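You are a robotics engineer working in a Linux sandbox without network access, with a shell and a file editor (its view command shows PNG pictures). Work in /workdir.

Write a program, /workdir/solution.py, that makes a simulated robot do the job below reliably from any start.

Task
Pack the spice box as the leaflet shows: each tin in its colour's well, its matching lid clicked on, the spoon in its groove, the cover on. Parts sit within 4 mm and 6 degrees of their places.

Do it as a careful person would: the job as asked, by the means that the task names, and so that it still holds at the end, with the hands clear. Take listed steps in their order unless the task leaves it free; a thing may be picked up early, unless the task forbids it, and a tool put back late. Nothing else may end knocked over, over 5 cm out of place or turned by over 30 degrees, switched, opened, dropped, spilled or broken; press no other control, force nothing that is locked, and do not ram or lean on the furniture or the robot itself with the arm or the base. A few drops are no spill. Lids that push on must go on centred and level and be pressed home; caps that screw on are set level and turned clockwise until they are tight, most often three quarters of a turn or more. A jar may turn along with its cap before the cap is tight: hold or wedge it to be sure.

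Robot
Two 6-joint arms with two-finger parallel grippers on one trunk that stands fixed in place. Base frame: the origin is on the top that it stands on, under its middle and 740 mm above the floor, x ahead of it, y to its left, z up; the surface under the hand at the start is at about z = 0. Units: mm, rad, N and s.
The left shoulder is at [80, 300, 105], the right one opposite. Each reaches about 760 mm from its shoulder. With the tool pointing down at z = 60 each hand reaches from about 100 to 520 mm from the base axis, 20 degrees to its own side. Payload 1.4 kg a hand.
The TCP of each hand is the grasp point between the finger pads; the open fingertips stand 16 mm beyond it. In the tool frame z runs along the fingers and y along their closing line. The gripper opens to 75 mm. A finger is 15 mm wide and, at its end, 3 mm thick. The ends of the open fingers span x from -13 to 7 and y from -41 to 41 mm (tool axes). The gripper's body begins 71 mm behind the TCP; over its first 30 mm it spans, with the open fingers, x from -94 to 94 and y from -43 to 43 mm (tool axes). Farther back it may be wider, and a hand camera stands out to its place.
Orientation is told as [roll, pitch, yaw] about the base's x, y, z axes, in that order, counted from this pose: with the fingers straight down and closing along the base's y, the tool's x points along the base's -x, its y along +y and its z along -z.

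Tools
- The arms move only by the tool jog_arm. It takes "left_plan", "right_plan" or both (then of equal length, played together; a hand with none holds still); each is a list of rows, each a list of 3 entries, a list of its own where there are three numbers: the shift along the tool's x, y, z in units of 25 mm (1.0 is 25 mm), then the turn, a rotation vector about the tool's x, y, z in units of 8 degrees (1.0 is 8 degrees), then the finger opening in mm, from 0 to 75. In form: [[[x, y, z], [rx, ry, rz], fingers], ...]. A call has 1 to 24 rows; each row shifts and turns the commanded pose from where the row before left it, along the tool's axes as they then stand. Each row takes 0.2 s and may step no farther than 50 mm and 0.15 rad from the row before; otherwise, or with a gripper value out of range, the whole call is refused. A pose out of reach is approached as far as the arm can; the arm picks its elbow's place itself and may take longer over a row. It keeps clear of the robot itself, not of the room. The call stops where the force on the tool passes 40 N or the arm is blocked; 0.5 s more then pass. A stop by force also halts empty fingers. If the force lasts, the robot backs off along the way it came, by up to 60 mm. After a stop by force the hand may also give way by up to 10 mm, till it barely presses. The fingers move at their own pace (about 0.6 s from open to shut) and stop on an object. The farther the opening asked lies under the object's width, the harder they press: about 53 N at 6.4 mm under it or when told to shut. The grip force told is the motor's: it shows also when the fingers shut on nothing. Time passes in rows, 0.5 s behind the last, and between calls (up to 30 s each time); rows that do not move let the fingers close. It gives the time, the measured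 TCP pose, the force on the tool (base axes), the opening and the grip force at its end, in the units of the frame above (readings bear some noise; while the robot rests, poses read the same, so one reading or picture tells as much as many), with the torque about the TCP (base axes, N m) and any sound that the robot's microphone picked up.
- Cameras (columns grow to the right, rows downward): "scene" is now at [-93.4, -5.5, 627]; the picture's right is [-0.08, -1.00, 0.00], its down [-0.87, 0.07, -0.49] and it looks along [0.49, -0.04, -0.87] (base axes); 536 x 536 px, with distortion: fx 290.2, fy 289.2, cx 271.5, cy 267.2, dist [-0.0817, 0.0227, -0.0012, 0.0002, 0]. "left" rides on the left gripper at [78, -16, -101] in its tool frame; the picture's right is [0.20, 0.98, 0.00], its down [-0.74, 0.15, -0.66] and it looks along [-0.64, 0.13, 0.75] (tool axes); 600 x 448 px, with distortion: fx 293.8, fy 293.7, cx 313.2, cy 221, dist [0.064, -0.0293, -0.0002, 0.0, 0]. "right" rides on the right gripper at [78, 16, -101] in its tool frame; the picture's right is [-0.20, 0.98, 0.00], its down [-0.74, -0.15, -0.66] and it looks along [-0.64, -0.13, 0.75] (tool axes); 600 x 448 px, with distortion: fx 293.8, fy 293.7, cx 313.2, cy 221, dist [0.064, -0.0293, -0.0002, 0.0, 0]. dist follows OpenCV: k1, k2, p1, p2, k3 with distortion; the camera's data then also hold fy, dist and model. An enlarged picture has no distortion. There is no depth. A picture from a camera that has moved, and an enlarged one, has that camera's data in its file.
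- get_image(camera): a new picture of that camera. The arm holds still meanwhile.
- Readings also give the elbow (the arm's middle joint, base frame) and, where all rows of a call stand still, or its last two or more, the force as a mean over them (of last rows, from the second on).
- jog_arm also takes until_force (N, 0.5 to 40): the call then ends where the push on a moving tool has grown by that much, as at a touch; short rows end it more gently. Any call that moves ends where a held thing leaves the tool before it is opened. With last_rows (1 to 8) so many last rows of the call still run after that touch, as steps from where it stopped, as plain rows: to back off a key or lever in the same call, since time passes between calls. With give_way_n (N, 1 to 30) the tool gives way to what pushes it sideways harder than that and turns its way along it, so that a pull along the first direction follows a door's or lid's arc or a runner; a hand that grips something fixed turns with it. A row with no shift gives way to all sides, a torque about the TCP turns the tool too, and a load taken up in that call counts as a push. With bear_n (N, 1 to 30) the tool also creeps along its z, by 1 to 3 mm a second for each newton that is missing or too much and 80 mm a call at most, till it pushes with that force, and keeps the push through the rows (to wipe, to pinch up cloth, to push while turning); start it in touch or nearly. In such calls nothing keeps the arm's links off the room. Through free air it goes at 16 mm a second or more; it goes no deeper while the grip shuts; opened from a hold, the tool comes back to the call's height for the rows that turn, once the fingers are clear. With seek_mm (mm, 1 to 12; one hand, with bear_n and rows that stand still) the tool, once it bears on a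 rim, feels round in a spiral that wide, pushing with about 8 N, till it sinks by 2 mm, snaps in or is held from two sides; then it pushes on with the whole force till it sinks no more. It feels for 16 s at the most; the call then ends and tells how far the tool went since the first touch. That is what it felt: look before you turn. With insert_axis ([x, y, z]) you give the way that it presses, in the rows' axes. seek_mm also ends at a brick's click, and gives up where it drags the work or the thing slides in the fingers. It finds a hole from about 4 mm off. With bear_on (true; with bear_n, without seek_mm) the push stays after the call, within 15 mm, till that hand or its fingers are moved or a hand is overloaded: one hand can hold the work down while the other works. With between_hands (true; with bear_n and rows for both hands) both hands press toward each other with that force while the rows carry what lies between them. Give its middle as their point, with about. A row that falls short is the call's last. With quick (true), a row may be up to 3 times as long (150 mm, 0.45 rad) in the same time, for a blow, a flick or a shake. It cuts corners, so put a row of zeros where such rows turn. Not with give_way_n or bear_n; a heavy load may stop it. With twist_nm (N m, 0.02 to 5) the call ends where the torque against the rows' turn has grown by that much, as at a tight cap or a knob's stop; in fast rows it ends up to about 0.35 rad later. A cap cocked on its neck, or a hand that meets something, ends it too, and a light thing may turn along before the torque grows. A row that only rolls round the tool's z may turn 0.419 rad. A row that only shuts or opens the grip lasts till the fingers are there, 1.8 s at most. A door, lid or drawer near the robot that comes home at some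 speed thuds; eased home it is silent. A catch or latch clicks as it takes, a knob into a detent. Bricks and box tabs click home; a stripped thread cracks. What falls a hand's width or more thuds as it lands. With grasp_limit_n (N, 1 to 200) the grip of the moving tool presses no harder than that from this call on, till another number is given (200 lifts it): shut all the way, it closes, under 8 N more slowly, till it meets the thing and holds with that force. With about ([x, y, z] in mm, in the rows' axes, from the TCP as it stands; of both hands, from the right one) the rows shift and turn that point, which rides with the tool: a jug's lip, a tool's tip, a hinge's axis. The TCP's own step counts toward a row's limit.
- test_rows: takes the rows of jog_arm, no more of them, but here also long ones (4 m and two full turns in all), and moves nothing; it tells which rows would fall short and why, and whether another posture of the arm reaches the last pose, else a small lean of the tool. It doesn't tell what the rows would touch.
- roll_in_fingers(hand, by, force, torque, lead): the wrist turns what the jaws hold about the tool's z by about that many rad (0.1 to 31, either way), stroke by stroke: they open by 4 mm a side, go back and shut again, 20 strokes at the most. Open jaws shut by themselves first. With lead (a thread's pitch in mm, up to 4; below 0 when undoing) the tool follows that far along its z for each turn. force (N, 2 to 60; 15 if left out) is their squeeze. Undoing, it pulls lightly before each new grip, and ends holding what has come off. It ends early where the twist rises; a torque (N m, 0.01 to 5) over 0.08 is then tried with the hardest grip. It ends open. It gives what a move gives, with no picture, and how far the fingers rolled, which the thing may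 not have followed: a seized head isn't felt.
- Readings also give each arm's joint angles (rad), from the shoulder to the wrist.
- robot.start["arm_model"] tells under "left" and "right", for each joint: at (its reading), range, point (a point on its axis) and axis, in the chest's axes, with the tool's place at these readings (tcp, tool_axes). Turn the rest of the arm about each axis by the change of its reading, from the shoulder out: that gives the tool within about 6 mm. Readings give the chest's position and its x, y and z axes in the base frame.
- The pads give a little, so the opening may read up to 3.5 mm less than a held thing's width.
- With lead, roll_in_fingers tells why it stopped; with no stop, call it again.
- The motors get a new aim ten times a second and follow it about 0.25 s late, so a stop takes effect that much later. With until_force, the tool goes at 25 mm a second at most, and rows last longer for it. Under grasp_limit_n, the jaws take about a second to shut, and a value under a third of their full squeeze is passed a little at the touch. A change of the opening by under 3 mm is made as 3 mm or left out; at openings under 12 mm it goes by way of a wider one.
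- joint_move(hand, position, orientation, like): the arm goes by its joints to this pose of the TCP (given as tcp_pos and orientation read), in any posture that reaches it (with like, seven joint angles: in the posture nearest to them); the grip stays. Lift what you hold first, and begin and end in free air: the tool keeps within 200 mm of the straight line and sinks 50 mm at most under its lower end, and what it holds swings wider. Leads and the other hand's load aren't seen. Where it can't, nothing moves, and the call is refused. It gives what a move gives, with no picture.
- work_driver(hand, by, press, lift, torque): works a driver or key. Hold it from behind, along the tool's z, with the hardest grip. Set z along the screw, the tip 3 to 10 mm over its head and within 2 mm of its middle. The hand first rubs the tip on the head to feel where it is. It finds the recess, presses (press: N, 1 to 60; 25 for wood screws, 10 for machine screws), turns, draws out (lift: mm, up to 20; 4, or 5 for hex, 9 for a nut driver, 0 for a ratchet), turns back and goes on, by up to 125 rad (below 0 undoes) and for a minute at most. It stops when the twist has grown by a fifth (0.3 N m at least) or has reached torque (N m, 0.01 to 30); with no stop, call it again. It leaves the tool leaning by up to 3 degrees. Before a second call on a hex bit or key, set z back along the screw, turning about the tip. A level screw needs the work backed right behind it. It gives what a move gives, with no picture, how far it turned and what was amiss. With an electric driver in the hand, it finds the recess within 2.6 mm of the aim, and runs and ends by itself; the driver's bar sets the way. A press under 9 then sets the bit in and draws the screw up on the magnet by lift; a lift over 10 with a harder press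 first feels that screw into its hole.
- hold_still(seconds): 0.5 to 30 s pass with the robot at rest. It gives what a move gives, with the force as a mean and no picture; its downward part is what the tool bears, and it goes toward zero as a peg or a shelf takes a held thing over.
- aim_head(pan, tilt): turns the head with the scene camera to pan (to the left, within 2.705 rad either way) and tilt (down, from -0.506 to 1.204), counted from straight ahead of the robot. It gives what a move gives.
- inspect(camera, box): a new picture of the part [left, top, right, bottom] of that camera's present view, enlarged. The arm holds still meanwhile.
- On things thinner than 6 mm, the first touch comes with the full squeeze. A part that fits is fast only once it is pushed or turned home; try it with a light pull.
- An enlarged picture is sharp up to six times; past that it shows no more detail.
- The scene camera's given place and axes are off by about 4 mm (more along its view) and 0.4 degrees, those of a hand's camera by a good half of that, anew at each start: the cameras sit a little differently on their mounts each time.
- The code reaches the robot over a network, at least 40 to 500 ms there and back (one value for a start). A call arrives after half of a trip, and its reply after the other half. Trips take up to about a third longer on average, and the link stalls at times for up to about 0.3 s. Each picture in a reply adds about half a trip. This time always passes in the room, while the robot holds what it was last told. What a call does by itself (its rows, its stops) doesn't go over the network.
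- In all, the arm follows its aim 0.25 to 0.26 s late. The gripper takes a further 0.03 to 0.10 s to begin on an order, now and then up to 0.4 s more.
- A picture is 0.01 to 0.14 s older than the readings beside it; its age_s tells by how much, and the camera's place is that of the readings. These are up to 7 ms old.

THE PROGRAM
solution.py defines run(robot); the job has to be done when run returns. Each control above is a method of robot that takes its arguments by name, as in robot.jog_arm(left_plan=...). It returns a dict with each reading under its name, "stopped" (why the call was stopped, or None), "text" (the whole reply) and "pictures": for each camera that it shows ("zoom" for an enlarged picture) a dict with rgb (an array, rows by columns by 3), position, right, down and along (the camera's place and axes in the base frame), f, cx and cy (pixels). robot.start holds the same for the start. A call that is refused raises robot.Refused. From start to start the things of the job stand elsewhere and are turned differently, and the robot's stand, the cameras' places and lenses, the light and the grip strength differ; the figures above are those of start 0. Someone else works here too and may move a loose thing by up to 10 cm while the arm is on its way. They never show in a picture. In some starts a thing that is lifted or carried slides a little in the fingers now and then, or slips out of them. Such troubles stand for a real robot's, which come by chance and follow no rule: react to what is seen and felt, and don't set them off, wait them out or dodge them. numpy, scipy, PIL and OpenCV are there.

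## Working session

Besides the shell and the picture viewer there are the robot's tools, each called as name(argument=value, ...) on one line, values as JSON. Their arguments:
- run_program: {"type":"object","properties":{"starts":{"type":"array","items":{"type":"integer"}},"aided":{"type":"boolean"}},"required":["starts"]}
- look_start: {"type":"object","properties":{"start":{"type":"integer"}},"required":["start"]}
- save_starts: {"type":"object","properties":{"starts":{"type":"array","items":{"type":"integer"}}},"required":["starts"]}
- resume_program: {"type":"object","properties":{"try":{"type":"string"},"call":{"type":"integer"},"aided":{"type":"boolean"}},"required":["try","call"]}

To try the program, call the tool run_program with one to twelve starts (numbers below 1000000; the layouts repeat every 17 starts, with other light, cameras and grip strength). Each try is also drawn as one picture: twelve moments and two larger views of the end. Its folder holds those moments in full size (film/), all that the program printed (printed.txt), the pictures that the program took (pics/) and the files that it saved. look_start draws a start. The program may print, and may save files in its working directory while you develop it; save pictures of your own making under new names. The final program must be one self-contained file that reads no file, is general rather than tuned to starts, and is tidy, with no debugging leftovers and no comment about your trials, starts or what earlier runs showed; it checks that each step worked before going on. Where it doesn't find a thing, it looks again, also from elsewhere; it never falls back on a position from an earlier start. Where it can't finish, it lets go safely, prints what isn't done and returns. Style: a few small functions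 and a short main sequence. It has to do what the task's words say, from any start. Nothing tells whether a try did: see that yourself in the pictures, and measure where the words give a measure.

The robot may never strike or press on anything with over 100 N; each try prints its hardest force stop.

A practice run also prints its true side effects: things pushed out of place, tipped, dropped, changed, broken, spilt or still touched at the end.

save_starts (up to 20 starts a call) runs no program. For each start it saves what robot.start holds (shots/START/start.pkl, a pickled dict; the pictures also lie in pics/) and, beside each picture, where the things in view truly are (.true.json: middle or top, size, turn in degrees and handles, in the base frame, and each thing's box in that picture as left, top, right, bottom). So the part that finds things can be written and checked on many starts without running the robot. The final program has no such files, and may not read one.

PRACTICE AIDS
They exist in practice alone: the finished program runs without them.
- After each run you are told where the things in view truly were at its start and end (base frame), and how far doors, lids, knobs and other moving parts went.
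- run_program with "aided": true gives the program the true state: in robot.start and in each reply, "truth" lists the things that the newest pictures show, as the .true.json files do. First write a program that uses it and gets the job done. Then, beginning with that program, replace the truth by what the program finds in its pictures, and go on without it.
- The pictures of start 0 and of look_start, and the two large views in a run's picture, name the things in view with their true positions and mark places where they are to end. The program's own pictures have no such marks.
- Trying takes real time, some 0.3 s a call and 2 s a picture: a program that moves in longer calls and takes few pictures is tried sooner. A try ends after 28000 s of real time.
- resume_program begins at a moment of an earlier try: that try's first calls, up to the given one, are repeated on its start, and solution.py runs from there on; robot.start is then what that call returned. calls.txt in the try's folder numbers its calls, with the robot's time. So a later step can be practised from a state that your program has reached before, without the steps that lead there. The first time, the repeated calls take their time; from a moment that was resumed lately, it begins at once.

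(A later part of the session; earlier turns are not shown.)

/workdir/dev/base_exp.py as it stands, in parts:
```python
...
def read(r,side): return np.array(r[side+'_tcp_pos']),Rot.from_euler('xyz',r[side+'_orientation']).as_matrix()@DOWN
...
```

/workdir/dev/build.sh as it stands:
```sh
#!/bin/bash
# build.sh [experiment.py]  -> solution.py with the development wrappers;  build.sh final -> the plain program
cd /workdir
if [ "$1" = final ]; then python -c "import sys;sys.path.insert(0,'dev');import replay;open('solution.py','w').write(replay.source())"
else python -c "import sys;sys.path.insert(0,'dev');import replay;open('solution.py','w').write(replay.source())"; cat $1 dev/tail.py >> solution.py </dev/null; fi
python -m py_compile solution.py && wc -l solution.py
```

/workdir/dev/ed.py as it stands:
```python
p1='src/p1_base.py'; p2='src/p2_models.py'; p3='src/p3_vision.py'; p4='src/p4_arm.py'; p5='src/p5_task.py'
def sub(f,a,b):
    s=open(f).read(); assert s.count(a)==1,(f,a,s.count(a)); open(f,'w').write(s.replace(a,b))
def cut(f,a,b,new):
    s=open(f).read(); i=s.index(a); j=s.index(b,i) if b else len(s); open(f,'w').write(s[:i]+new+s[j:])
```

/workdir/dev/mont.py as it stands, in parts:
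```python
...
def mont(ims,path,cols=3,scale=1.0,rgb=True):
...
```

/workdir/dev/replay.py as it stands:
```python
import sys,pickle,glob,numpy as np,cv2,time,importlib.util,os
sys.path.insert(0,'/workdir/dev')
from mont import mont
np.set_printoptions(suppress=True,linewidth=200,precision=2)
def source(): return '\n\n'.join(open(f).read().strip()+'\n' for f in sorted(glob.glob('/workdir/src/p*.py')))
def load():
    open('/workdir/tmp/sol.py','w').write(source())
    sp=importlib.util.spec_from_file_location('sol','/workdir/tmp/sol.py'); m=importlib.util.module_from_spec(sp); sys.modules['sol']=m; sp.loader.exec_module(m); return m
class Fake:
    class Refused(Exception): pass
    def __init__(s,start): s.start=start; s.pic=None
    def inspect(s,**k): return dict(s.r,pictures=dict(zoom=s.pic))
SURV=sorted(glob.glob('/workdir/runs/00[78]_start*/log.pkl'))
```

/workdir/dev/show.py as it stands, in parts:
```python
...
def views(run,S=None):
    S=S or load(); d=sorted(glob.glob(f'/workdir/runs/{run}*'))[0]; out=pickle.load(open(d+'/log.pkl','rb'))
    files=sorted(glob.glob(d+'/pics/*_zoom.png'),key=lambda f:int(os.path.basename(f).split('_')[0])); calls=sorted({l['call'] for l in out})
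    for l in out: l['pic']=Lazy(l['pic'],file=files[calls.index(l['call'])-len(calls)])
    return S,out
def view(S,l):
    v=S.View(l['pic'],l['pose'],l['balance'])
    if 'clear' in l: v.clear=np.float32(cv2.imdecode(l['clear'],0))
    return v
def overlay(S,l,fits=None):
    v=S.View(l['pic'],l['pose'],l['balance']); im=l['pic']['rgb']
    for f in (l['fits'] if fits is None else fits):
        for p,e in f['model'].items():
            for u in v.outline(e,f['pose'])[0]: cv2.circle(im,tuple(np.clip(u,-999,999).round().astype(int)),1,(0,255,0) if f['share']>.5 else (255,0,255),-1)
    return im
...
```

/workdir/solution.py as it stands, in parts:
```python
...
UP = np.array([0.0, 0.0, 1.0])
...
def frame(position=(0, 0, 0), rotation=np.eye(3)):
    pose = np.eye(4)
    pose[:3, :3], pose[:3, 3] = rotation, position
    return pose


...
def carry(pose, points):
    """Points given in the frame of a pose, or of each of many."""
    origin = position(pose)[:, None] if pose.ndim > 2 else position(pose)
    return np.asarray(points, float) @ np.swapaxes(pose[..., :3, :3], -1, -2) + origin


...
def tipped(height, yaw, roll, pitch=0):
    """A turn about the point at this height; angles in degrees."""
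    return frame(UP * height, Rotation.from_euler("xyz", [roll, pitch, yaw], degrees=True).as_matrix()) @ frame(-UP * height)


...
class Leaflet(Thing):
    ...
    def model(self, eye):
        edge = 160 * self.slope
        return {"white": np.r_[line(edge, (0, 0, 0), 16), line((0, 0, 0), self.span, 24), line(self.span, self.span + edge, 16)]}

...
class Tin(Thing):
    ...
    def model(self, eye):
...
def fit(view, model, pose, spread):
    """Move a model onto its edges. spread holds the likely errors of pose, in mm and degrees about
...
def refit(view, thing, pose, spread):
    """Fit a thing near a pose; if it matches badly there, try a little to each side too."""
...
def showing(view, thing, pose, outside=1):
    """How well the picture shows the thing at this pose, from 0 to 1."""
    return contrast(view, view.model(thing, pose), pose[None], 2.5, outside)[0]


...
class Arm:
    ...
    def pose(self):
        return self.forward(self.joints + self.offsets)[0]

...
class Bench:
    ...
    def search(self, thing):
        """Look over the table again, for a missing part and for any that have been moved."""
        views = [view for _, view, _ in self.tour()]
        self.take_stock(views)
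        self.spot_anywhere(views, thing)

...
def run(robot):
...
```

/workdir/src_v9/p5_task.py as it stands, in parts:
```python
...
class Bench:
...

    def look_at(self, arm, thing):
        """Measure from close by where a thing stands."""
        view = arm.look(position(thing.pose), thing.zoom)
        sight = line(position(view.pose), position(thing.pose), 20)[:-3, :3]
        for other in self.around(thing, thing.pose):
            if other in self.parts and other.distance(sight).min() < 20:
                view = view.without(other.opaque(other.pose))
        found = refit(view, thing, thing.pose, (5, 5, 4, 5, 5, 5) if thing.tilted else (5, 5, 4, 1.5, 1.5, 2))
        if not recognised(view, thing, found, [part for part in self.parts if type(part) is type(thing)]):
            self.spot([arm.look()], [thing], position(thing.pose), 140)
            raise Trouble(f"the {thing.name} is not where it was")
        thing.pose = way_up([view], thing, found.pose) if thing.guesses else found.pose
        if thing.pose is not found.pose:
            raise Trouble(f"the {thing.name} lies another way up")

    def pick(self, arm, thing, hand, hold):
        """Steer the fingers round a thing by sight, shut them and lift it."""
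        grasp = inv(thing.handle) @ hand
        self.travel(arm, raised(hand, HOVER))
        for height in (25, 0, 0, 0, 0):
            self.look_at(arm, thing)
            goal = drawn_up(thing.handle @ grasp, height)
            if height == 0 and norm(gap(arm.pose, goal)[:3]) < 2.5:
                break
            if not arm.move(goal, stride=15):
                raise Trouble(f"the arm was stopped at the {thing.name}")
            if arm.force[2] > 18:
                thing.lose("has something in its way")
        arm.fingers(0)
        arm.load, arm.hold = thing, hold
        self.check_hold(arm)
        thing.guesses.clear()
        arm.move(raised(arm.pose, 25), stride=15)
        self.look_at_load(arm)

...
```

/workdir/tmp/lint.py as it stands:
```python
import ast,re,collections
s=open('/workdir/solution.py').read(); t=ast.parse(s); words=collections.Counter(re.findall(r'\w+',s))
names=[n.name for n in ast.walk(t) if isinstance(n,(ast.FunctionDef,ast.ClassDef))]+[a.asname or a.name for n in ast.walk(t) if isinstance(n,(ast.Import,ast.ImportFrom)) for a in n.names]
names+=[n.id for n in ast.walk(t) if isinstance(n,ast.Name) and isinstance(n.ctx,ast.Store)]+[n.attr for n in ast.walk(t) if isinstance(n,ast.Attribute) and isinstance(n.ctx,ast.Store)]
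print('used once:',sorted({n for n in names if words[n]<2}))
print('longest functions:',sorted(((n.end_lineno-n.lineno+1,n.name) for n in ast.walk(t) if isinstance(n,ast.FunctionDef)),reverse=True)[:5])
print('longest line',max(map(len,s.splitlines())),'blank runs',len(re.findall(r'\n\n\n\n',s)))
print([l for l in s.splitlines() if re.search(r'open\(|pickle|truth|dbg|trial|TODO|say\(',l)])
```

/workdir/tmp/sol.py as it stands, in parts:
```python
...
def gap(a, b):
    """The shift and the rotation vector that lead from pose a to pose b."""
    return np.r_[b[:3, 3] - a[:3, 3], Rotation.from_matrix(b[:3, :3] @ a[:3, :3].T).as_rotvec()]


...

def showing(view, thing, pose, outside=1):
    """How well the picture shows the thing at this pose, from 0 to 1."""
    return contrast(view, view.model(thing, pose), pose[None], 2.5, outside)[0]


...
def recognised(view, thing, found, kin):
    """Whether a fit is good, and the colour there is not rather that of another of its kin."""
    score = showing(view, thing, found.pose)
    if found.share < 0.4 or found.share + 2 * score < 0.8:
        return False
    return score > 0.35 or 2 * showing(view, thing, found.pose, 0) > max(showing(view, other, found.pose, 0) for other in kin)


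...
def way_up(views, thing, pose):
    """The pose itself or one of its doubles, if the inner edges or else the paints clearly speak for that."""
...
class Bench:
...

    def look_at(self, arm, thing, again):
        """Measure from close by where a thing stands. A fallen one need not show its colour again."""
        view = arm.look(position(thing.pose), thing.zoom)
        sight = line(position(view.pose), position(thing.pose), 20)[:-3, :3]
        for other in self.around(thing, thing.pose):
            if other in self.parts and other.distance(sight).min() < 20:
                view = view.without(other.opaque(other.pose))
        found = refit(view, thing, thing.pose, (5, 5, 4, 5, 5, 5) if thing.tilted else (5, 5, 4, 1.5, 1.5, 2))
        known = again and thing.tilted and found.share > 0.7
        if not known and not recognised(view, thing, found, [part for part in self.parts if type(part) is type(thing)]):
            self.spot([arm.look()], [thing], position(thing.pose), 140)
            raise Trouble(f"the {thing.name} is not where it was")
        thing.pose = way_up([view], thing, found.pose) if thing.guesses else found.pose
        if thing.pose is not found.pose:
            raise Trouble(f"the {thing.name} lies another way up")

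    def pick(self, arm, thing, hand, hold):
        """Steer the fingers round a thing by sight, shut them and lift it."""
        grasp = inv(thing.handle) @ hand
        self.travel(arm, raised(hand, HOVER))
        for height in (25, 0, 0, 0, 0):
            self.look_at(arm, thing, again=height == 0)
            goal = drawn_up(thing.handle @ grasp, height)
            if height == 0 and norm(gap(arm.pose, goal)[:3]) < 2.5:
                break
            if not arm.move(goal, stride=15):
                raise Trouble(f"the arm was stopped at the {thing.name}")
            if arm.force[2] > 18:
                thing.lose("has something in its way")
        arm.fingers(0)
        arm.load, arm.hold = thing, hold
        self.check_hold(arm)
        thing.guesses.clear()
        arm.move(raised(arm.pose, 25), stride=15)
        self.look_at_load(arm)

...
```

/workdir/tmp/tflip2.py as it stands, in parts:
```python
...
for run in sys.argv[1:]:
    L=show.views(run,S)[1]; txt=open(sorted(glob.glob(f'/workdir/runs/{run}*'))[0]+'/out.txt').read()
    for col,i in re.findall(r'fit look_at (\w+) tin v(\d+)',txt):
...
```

View /workdir/tmp/a.png

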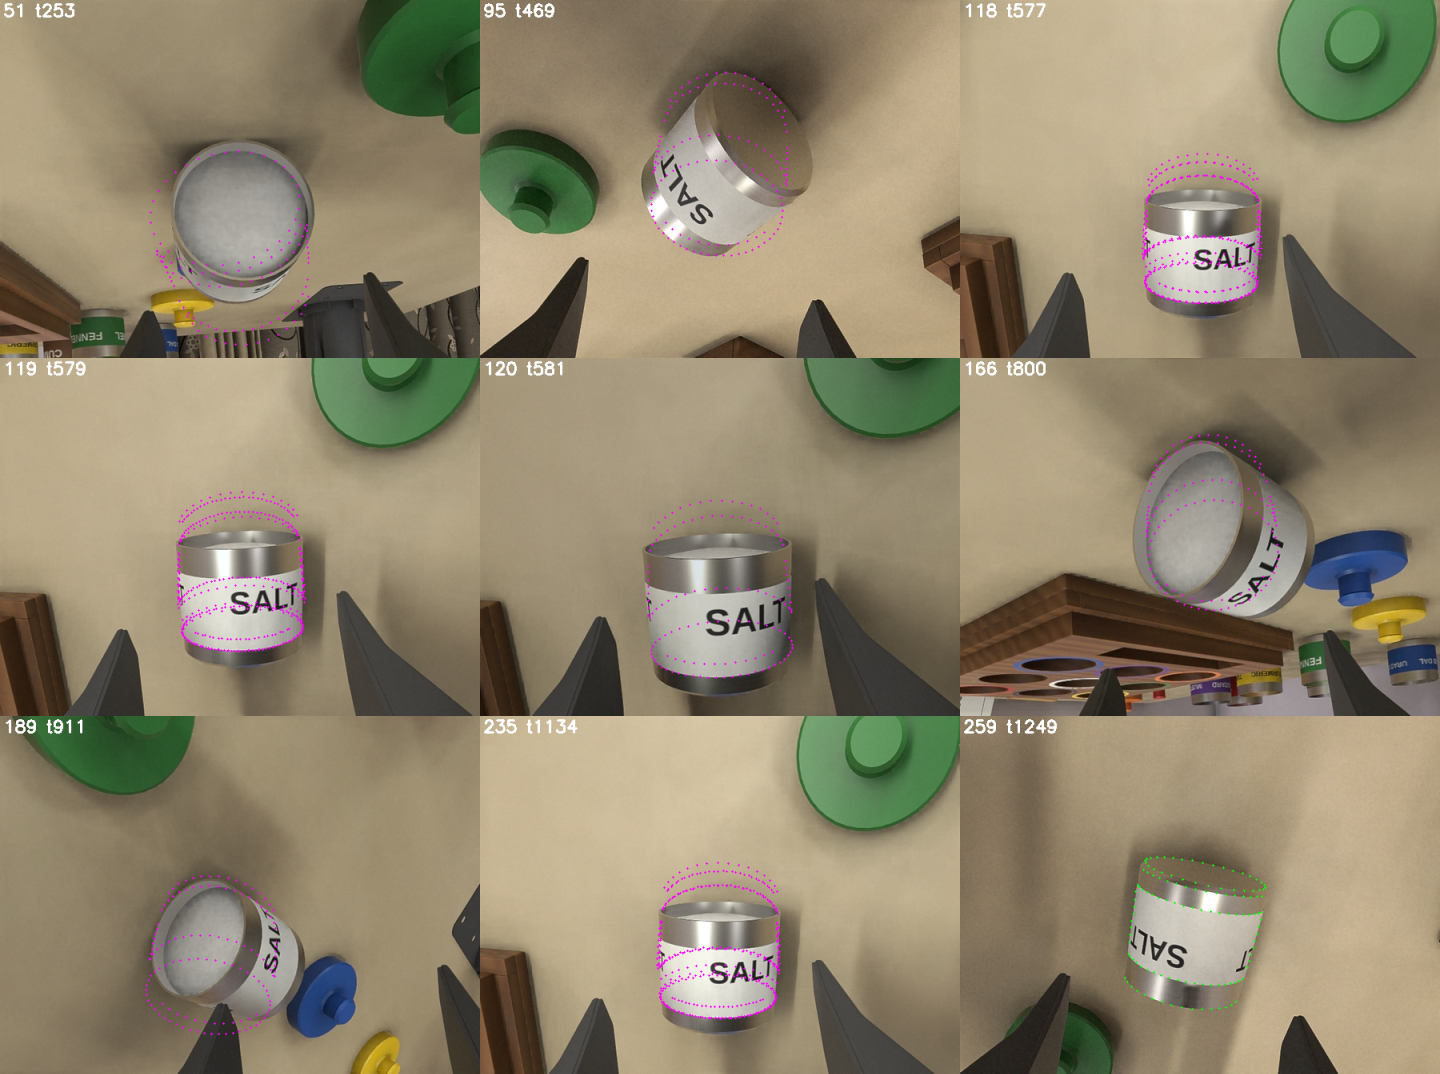

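```bash
cd /workdir && dev/build.sh >/dev/null; cat > tmp/tany.py <<'E'
import sys; sys.path.insert(0,'/workdir/dev')
from replay import *
import show,re,time
cv2.setNumThreads(1)
S=load(); UP=S.UP
def anyhow(view,thing,pose):
    place=S.frame(S.carry(pose,UP*thing.middle)-UP*thing.middle)
    starts=[pose]+[place@S.tipped(thing.middle,*a) for a in thing.tumbles]
    fs=[S.fit(view,view.model(thing,s),s,(6,6,6,8,8,3)) for s in starts]
    fs=sorted(fs,key=lambda o:-o.count*o.share)[:5]
    fs=[S.refit(view,thing,f.pose,(3,3,3,5,5,3)) for f in fs]
    return sorted(fs,key=lambda o:-o.count*o.share)
ims=[]
for a in sys.argv[1:]:
    if '_' in a: L=show.views(a,S)[1]; txt=open(sorted(glob.glob(f'/workdir/runs/{a}*'))[0]+'/out.txt').read(); run=a; continue
    i=int(a); col,kind=re.search(rf'fit look_at (\w+) (tin|lid) v{i} ',txt).groups(); t=(S.Tin if kind=='tin' else S.Lid)(col)
    l=L[i]; f=[f for f in l['fits'] if f['who']=='look_at'][-1]; v=show.view(S,l); t0=time.time(); fs=anyhow(v,t,f['pose']); F=fs[0]
    print(run[-3:],i,col,f"{f['share']:.2f} ->",[f'{o.share:.2f}/{o.count}' for o in fs],S.carry(F.pose,UP*t.middle).round(),F.pose[:3,2].round(2),f'sc {S.showing(v,t,F.pose):.2f} {time.time()-t0:.0f}s',flush=True)
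    im=show.overlay(S,l,[dict(model=v.model(t,F.pose),pose=F.pose,share=F.share)]); cv2.putText(im,f"{i}",(4,20),0,.7,(255,255,255),2); ims.append(im)
n=len(ims); mont(ims,'/workdir/tmp/a.png',4,.6)
E
python tmp/tany.py 041_start106 51 95 118 120 143 166 189 212 235 259 040_start102 49 040_start105 23;  cp tmp/final_v9.py solution.py
```

```text
106 51 white 0.34 -> ['0.92/122', '0.90/119', '0.81/123', '0.79/120', '0.78/118'] [201.  -6.  26.] [ 0.01 -1.   -0.01] sc 0.47 2s
106 95 white 0.27 -> ['0.95/145', '0.94/143', '0.92/140', '0.57/75', '0.41/36'] [195. -15.  25.] [ 0.01 -1.   -0.01] sc -0.07 2s
106 118 white 0.42 -> ['0.95/126', '0.95/126', '0.95/126', '0.95/125', '0.95/125'] [199.  -9.  32.] [ 0.02 -1.    0.  ] sc 0.25 2s
106 120 white 0.37 -> ['0.97/128', '0.96/127', '0.95/125', '0.95/125', '0.55/83'] [201.  -9.  31.] [ 0.01 -1.    0.  ] sc 0.26 2s
106 143 white 0.17 -> ['0.29/38', '0.26/40', '0.25/38', '0.23/31', '0.21/28'] [ 518. -156.   71.] [-0.69 -0.24  0.69] sc -0.01 3s
106 166 white 0.38 -> ['0.96/127', '0.96/127', '0.95/125', '0.55/72', '0.55/72'] [199.  -7.  26.] [ 0.   -1.   -0.01] sc 0.37 2s
106 189 white 0.30 -> ['0.95/121', '0.95/121', '0.95/121', '0.65/97', '0.61/89'] [198.  -8.  28.] [ 0.01 -1.   -0.  ] sc 0.28 2s
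106 212 white 0.40 -> ['0.54/71', '0.46/61', '0.45/60', '0.42/56', '0.38/33'] [584.  36.  28.] [-0.7   0.01  0.71] sc -0.04 3s
106 235 white 0.41 -> ['0.98/129', '0.97/128', '0.96/127', '0.96/127', '0.94/124'] [199.  -9.  32.] [ 0.02 -1.    0.  ] sc 0.19 2s
106 259 white 0.89 -> ['0.86/131', '0.86/130', '0.86/130', '0.53/70', '0.53/70'] [194. -11.  24.] [ 0.01 -1.   -0.01] sc -0.10 2s
102 49 red 0.49 -> ['0.68/85', '0.65/80', '0.62/77', '0.55/69', '0.51/71'] [211. -29.  17.] [-0.09  0.86  0.5 ] sc 0.10 2s
105 23 brown 0.00 -> ['0.05/6', '0.00/0', '0.00/0', '0.00/0', '0.00/0'] [343. 365.  20.] [ 0.59 -0.41  0.7 ] sc -0.00 2s
```

View /workdir/tmp/a.png

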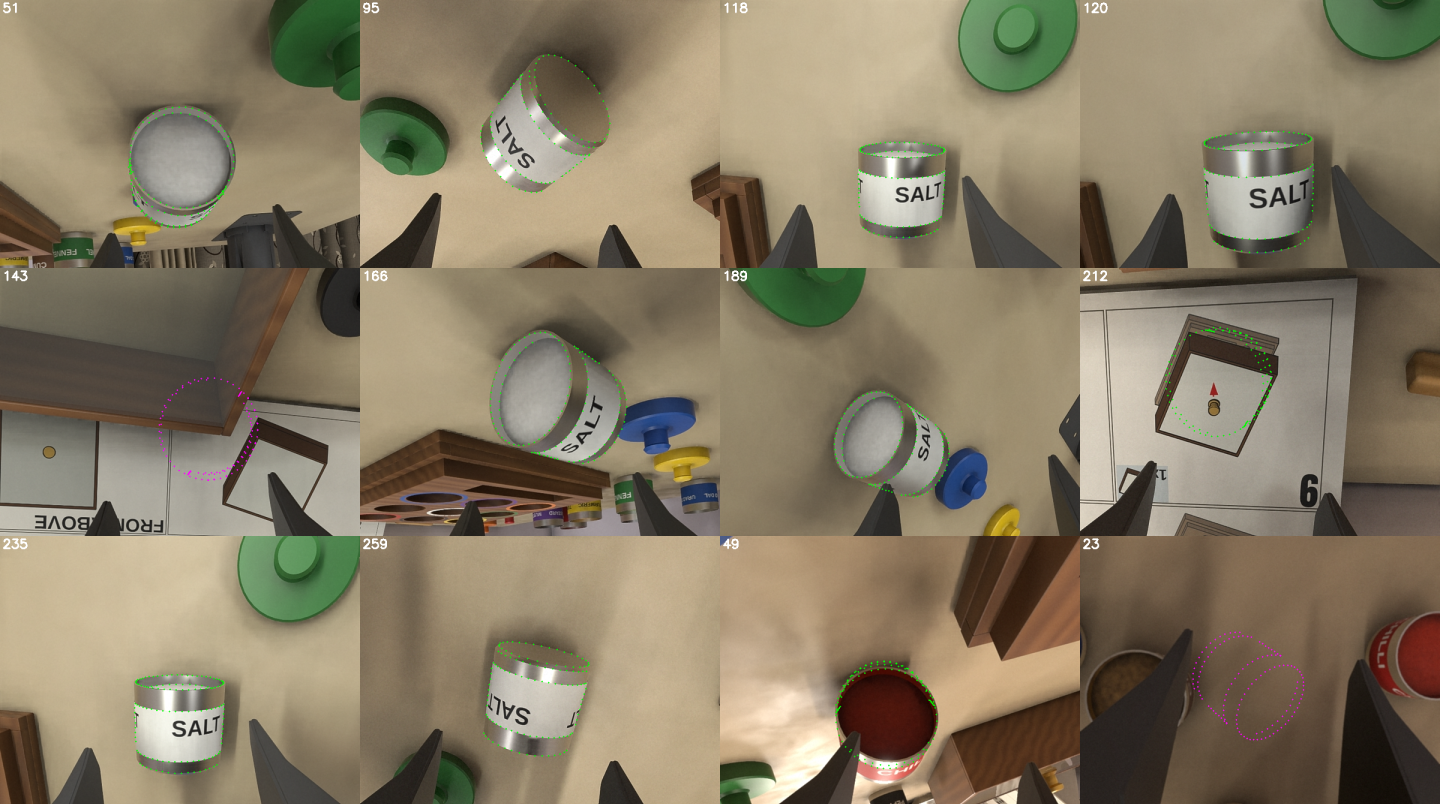

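```bash
cd /workdir && python - <<'E'
import sys; sys.path.insert(0,'dev')
from ed import *
sub(p3,'''def showing(view, thing, pose, outside=1):''','''def refit_fallen(view, thing, found):
    """Try a fit that matches badly at every tilt, about the thing's middle; only a very good match replaces it."""
    def merit(one):
        return one.count * one.share

    place = frame(carry(found.pose, UP * thing.middle) - UP * thing.middle)
    starts = [found.pose] + [place @ tipped(thing.middle, *angles) for angles in thing.tumbles]
    fits = sorted((fit(view, view.model(thing, start), start, (6, 6, 6, 8, 8, 3)) for start in starts), key=merit)
    best = max((refit(view, thing, one.pose, (3, 3, 3, 5, 5, 3)) for one in fits[-5:]), key=merit)
    return best if best.share > 0.8 else found


def showing(view, thing, pose, outside=1):''')
sub(p3,'''    """Whether a fit is good, and the colour there is not rather that of another of its kin."""
''','''    """Whether a fit is good, and the colour there is not rather that of another of its kin."""
    if abs(found.pose[2, 2]) < 0.7 and found.share > 0.7:  # on its side it may hide its colour
        return True
''')
sub(p5,'''    def look_at(self, arm, thing, again):
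        """Measure from close by where a thing stands. A fallen one need not show its colour again."""''','''    def look_at(self, arm, thing):
        """Measure from close by where a thing stands."""''')
sub(p5,'''        known = again and thing.tilted and found.share > 0.7
        if not known and not recognised(view, thing, found, [part''','''        if thing.guesses and found.share < 0.6:
            found = refit_fallen(view, thing, found)
        if not recognised(view, thing, found, [part''')
sub(p5,"self.look_at(arm, thing, again=height == 0)\n","self.look_at(arm, thing)\n")
sub(p5,'''        thing.pose = way_up([view], thing, found.pose) if thing.guesses else found.pose
        if thing.pose is not found.pose:
''','''        expected, thing.pose = thing.pose, way_up([view], thing, found.pose) if thing.guesses else found.pose
        if norm(gap(expected, thing.pose)[3:]) > 0.4:
''')
E
cat dev/x_recover.py; sed -n 1,60p dev/tail.py | grep -n "refit\|who" 
```

```text
# experiment: tumble some parts on purpose, then pack them
import os as _os
def run(robot):
    rng = np.random.default_rng(int(_os.getcwd().split("start")[-1]) + 1000 * int(_os.getcwd().split("/")[-1][:3]))
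    s = Bench(robot); s.survey(); by = {t.name: t for t in s.parts}; arm = s.left
    a = rng.choice(["red", "yellow"]); b = rng.choice(["green", "purple", "blue", "brown"])
    sites = list(rng.permutation(5)); report = []
    for name in ["spoon", "spoon"]:
        t = by[name]
        if t.pose is None: continue
        if t.packed: t.packed = False; s.box.contents.remove(t)
        if "lid" in name and not by[a + " tin"].packed: continue
        try:
            plan = s.plan(arm, t, (*t.leans, 35, 40), s.free_places(t), 1)
            if plan is None: continue
            s.pick(arm, t, *plan)
            if name == "spoon":
                place = s.approach(arm, s.free_places(t))
                goals = [raised(place, 40) @ tipped(9, y, r) for r in (-85, 85, -75, 75, -65, 65) for y in (0, -30, 30, -60, -90, -120, -150)]
                hands = [g @ inv(arm.hold) for g in goals]
                ok = [k for k, h in enumerate(hands) if arm.posture(h)[1] and min(o.distance(carry(h, np.r_[arm.outline(30), lathe((45, -200))])).min() for o in s.others(t)) > 3 and carry(h, arm.outline(30))[:, 2].min() > 8 and arm.allows([raised(h, 60), h])]
                if not ok: s.recover(); continue
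                goal = goals[ok[0]]; arm.move(raised(arm.pose, 50)); arm.move(raised(hands[ok[0]], 60))
            else:
                out = rng.uniform(1, 7) if "tin" in name else rng.uniform(1, 5)
                c = rng.uniform(0, 6.28); well = np.array(WELLS["white"]) + (out + 10) * np.array([np.cos(c), np.sin(c)])
                x, y = [(-114 - out, -50), (-114 - out, 50), (-50, 97 + out), (30, -97 - out), well][sites.pop()]
                place = s.approach(arm, [s.box.pose @ upright((x, y, 30))])
                goal = raised(place, 12 if "tin" in name else 6)
            arm.move(goal @ inv(arm.hold)); t.pose = None; t.last = position(arm.pose); arm.load = None
            arm.fingers(arm.width + 14); arm.move(raised(arm.pose, 50)); say("DROPPED", name, goal[:3, 3])
            for k in range(7):
                try: s.recover(); s.advance(t)
                except Trouble: pass
                if t.packed: break
            report.append(f"{name}:{t.packed}/{k + 1}")
            s.recover()
        except Trouble as e:
            say("TROUBLE", e)
            if arm.load: s.recover()
    s.withdraw(); print(*report)
32:    v = _look(s, *a, **k); LOG[v.id].update(clear=cv2.imencode(".png", np.uint8(v.clear))[1], side=s.side, joints=s.joints, hand=s.pose, width=s.width, who=_sys._getframe(1).f_code.co_name); return v
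34:_refit = refit
35:def refit(view, thing, pose, spread, *a, **k):
36:    F = _refit(view, thing, pose, spread, *a, **k); who = _sys._getframe(1).f_code.co_name
38:    if who != "find" or showing(view, thing, F.pose) > .3:
39:        LOG[view.id]["fits"].append(dict(name=thing.name, who=who, model={p: np.float32(e) for p, e in thing.model(carry(inv(pose), view.pose[:3, 3])).items()}, prior=pose, spread=spread, pose=F.pose, share=F.share, count=F.count, clear=cv2.imencode(".png", np.uint8(view.clear))[1]))
40:    if who not in ("find", "find_box"):
41:        g = gap(pose, F.pose); say("      fit", who, thing.name, f"v{view.id} {F.share:.2f}/{F.count} sc{showing(view, thing, F.pose):.2f}", "d", g[:3], np.degrees(g[3:]), "at", F.pose[:3, 3])
```

```bash
cd /workdir && rm -rf src_v10 && cp -r src src_v10 && dev/build.sh dev/x_flip.py
```

```text
1470 solution.py
```

run_program(starts=[102,105,106])

```text
start 102: the program ran to its end; ended at 632 s after 361 calls; force stops 0; side effects: none; picture: runs/042_start102/film.png
truly, at the start (base frame, mm): spice box middle [394.0, 114.0, 14.0], turned -94.0 degrees; yellow turmeric tin middle [367.0, 268.0, 20.0], turned -83.0 degrees; black pepper tin middle [226.0, -306.0, 20.0], turned -65.0 degrees; red chilli tin middle [433.0, 364.0, 20.0], turned -85.0 degrees; green fennel tin middle [216.0, 248.0, 20.0], turned -75.0 degrees; white salt tin middle [433.0, -402.0, 20.0], turned -90.0 degrees; brown cumin tin middle [352.0, 364.0, 20.0], turned -77.0 degrees; orange sambar tin middle [169.0, -396.0, 20.0], turned -110.0 degrees; purple mustard tin middle [445.0, 290.0, 20.0], turned -82.0 degrees; blue dal tin middle [272.0, 338.0, 20.0], turned -82.0 degrees; spice spoon middle [607.0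, 169.0, 10.0], turned -79.0 degrees; spice box cover middle [410.0, -254.0, 40.0], turned -91.0 degrees; yellow tin lid middle [174.0, 175.0, 12.0], turned -13.0 degrees; black tin lid middle [489.0, -47.0, 12.0], turned 21.0 degrees; red tin lid middle [522.0, 283.0, 12.0], turned 9.0 degrees; green tin lid middle [135.0, -82.0, 12.0], turned -20.0 degrees
truly, at the end (base frame, mm): spice box middle [394.0, 114.0, 14.0], turned -94.0 degrees; yellow turmeric tin middle [367.0, 268.0, 20.0], turned -83.0 degrees; black pepper tin middle [226.0, -306.0, 20.0], turned -65.0 degrees; red chilli tin middle [466.0, 49.0, 28.0], turned -144.0 degrees; green fennel tin middle [216.0, 248.0, 20.0], turned -75.0 degrees; white salt tin middle [411.0, 112.0, 28.0], turned -123.0 degrees; brown cumin tin middle [352.0, 364.0, 20.0], turned -77.0 degrees; purple mustard tin middle [445.0, 290.0, 20.0], turned -82.0 degrees; blue dal tin middle [272.0, 338.0, 20.0], turned -82.0 degrees; spice spoon middle [607.0, 169.0, 10.0], turned -79.0 degrees; spice box cover middle [410.0, -254.0, 40.0], turned -91.0 degrees; yellow tin lid middle [174.0, 175.0, 12.0], turned -13.0 degrees; black tin lid middle [489.0, -47.0, 12.0], turned 21.0 degrees; red tin lid middle [522.0, 283.0, 12.0], turned 9.0 degrees; green tin lid middle [135.0, -82.0, 12.0], turned -20.0 degrees; white tin lid middle [523.0, 360.0, 12.0], turned 6.0 degrees
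red:True/1 white:True/4

start 105: the program ran to its end; ended at 1066 s after 497 calls; force stops 0; side effects: none; picture: runs/042_start105/film.png
truly, at the start (base frame, mm): spice box middle [396.0, 108.0, 14.0], turned -89.0 degrees; yellow turmeric tin middle [347.0, 273.0, 20.0], turned -90.0 degrees; black pepper tin middle [340.0, -391.0, 20.0], turned -85.0 degrees; red chilli tin middle [442.0, 385.0, 20.0], turned -114.0 degrees; green fennel tin middle [228.0, 280.0, 20.0], turned -110.0 degrees; white salt tin middle [407.0, -388.0, 20.0], turned -93.0 degrees; brown cumin tin middle [359.0, 370.0, 20.0], turned -103.0 degrees; orange sambar tin middle [218.0, -366.0, 20.0], turned -99.0 degrees; purple mustard tin middle [442.0, 290.0, 20.0], turned -76.0 degrees; blue dal tin middle [241.0, 380.0, 20.0], turned -99.0 degrees; spice spoon middle [560.0, 170.0, 10.0], turned -76.0 degrees; spice box cover middle [399.0, -238.0, 40.0], turned -88.0 degrees; yellow tin lid middle [184.0, 207.0, 12.0], turned 12.0 degrees; black tin lid middle [491.0, -72.0, 12.0], turned 22.0 degrees; red tin lid middle [512.0, 273.0, 12.0], turned 0.0 degrees; green tin lid middle [102.0, -107.0, 12.0], turned 34.0 degrees
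truly, at the end (base frame, mm): spice box middle [396.0, 108.0, 14.0], turned -89.0 degrees; yellow turmeric tin middle [356.0, 280.0, 20.0], turned -89.0 degrees; black pepper tin middle [340.0, -391.0, 20.0], turned -85.0 degrees; red chilli tin middle [442.0, 385.0, 20.0], turned -114.0 degrees; green fennel tin middle [228.0, 280.0, 20.0], turned -110.0 degrees; white salt tin middle [407.0, -388.0, 20.0], turned -93.0 degrees; brown cumin tin middle [414.0, 48.0, 28.0], turned 64.0 degrees; orange sambar tin middle [352.0, 168.0, 28.0], turned -4.0 degrees; purple mustard tin middle [442.0, 290.0, 20.0], turned -76.0 degrees; blue dal tin middle [241.0, 380.0, 20.0], turned -99.0 degrees; spice spoon middle [560.0, 170.0, 10.0], turned -76.0 degrees; spice box cover middle [399.0, -238.0, 40.0], turned -88.0 degrees; black tin lid middle [491.0, -72.0, 12.0], turned 22.0 degrees; red tin lid middle [512.0, 273.0, 12.0], turned 0.0 degrees; green tin lid middle [102.0, -107.0, 12.0], turned 34.0 degrees; white tin lid middle [522.0, 379.0, 12.0], turned 0.0 degrees
brown:True/4 orange:True/2

start 106: the program ran to its end; ended at 886 s after 448 calls; force stops 0; side effects: none; picture: runs/042_start106/film.png
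truly, at the start (base frame, mm): spice box middle [411.0, 105.0, 14.0], turned -89.0 degrees; yellow turmeric tin middle [360.0, 260.0, 20.0], turned -60.0 degrees; black pepper tin middle [366.0, -390.0, 20.0], turned -104.0 degrees; red chilli tin middle [436.0, 340.0, 20.0], turned -71.0 degrees; green fennel tin middle [285.0, 253.0, 20.0], turned -93.0 degrees; white salt tin middle [443.0, -386.0, 20.0], turned -87.0 degrees; brown cumin tin middle [340.0, 366.0, 20.0], turned -79.0 degrees; purple mustard tin middle [433.0, 273.0, 20.0], turned -90.0 degrees; blue dal tin middle [242.0, 356.0, 20.0], turned -78.0 degrees; spice spoon middle [609.0, 179.0, 10.0], turned -103.0 degrees; spice box cover middle [409.0, -235.0, 40.0], turned -92.0 degrees; yellow tin lid middle [211.0, 203.0, 12.0], turned 1.0 degrees; black tin lid middle [472.0, -75.0, 12.0], turned 35.0 degrees; red tin lid middle [522.0, 281.0, 12.0], turned 11.0 degrees; green tin lid middle [144.0, -82.0, 12.0], turned 14.0 degrees; white tin lid middle [516.0, 397.0, 12.0], turned -17.0 degrees
truly, at the end (base frame, mm): spice box middle [411.0, 105.0, 14.0], turned -89.0 degrees; yellow turmeric tin middle [360.0, 260.0, 20.0], turned -60.0 degrees; black pepper tin middle [366.0, -390.0, 20.0], turned -104.0 degrees; red chilli tin middle [436.0, 340.0, 20.0], turned -71.0 degrees; green fennel tin middle [285.0, 253.0, 20.0], turned -93.0 degrees; white salt tin middle [427.0, 106.0, 28.0], turned 147.0 degrees; brown cumin tin middle [340.0, 366.0, 20.0], turned -79.0 degrees; orange sambar tin middle [148.0, -375.0, 20.0], turned -84.0 degrees; purple mustard tin middle [433.0, 273.0, 20.0], turned -90.0 degrees; blue dal tin middle [369.0, 44.0, 28.0], turned -130.0 degrees;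 spice spoon middle [609.0, 179.0, 10.0], turned -103.0 degrees; spice box cover middle [409.0, -235.0, 40.0], turned -92.0 degrees; yellow tin lid middle [211.0, 203.0, 12.0], turned 1.0 degrees; black tin lid middle [472.0, -75.0, 12.0], turned 35.0 degrees; red tin lid middle [522.0, 281.0, 12.0], turned 11.0 degrees; green tin lid middle [144.0, -82.0, 12.0], turned 14.0 degrees
white:True/3 blue:True/3
```

```bash
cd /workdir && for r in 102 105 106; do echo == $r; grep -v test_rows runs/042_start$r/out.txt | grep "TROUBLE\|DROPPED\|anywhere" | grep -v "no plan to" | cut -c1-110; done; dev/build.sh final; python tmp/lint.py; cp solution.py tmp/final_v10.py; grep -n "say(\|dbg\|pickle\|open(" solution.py
```

```text
== 102
 175.3 #107    anywhere red tin mid [440.  346.6  16.2] axis [0.1 0.  1. ] tilt 6 views 27-47
 175.3 #107 DROPPED red
 270.3 #153    anywhere red tin mid [440.3 346.1  16.1] axis [0.1 0.1 1. ] tilt 5 views 48-68
 427.7 #249    anywhere white tin mid [216.3 -77.6  16.2] axis [ 0. -0.  1.] tilt 1 views 84-104
 427.7 #249 DROPPED white
 523.3 #295    anywhere white tin mid [216.7 -77.4  16.1] axis [ 0. -0.  1.] tilt 1 views 105-125
 558.8 #299 TROUBLE the white tin lies another way up
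 595.9 #324 TROUBLE the white tin is not where it was
== 105
 225.1 #114    anywhere brown tin mid [203.8   7.3  18.6] axis [-0.  1. -0.] tilt 93 views 30-50
 292.6 #136 DROPPED brown
 377.8 #182    anywhere brown tin mid [198.1 -35.6  19.6] axis [0.7 0.1 0.7] tilt 46 views 57-77
 412.4 #186 TROUBLE the brown tin is not where it was
 499.2 #232    anywhere brown tin mid [197.2 -35.8  18.3] axis [-0.1 -0.1 -1. ] tilt 174 views 80-100
 645.6 #297    anywhere brown tin mid [201.6 -11.1  19.8] axis [ 0.6 -0.8 -0. ] tilt 92 views 106-126
 856.9 #405    anywhere orange tin mid [ 226.6 -348.8   29.5] axis [ 0.1 -0.1  1. ] tilt 6 views 144-164
 856.9 #405 DROPPED orange
 969.8 #451    anywhere orange tin mid [ 227.3 -350.1   27.4] axis [ 0.1 -0.1  1. ] tilt 6 views 165-185
== 106
 209.3 #110    anywhere white tin mid [196.5 -12.4  26.9] axis [-0.6  0.3  0.8] tilt 39 views 28-48
 209.3 #110 DROPPED white
 311.6 #156    anywhere white tin mid [194.6 -14.2  29.2] axis [-0.5  0.3  0.8] tilt 38 views 49-69
 346.0 #159 TROUBLE the white tin lies another way up
 532.8 #272    anywhere blue tin mid [213.4   8.6  27.2] axis [0.5 0.9 0.1] tilt 84 views 91-111
 590.4 #291 DROPPED blue
 665.4 #337    anywhere blue tin mid [221.6 -24.7  24.7] axis [-0. -0. -1.] tilt 179 views 117-137
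 796.8 #401    anywhere blue tin mid [208.2 -15.   24.8] axis [ 0.6 -0.8  0.1] tilt 86 views 143-163
1355 solution.py
used once: ['run']
longest functions: [(35, 'fit'), (25, 'spot_anywhere'), (22, 'calibrate'), (20, 'spot'), (19, 'pick')]
longest line 150 blank runs 0
[]
```

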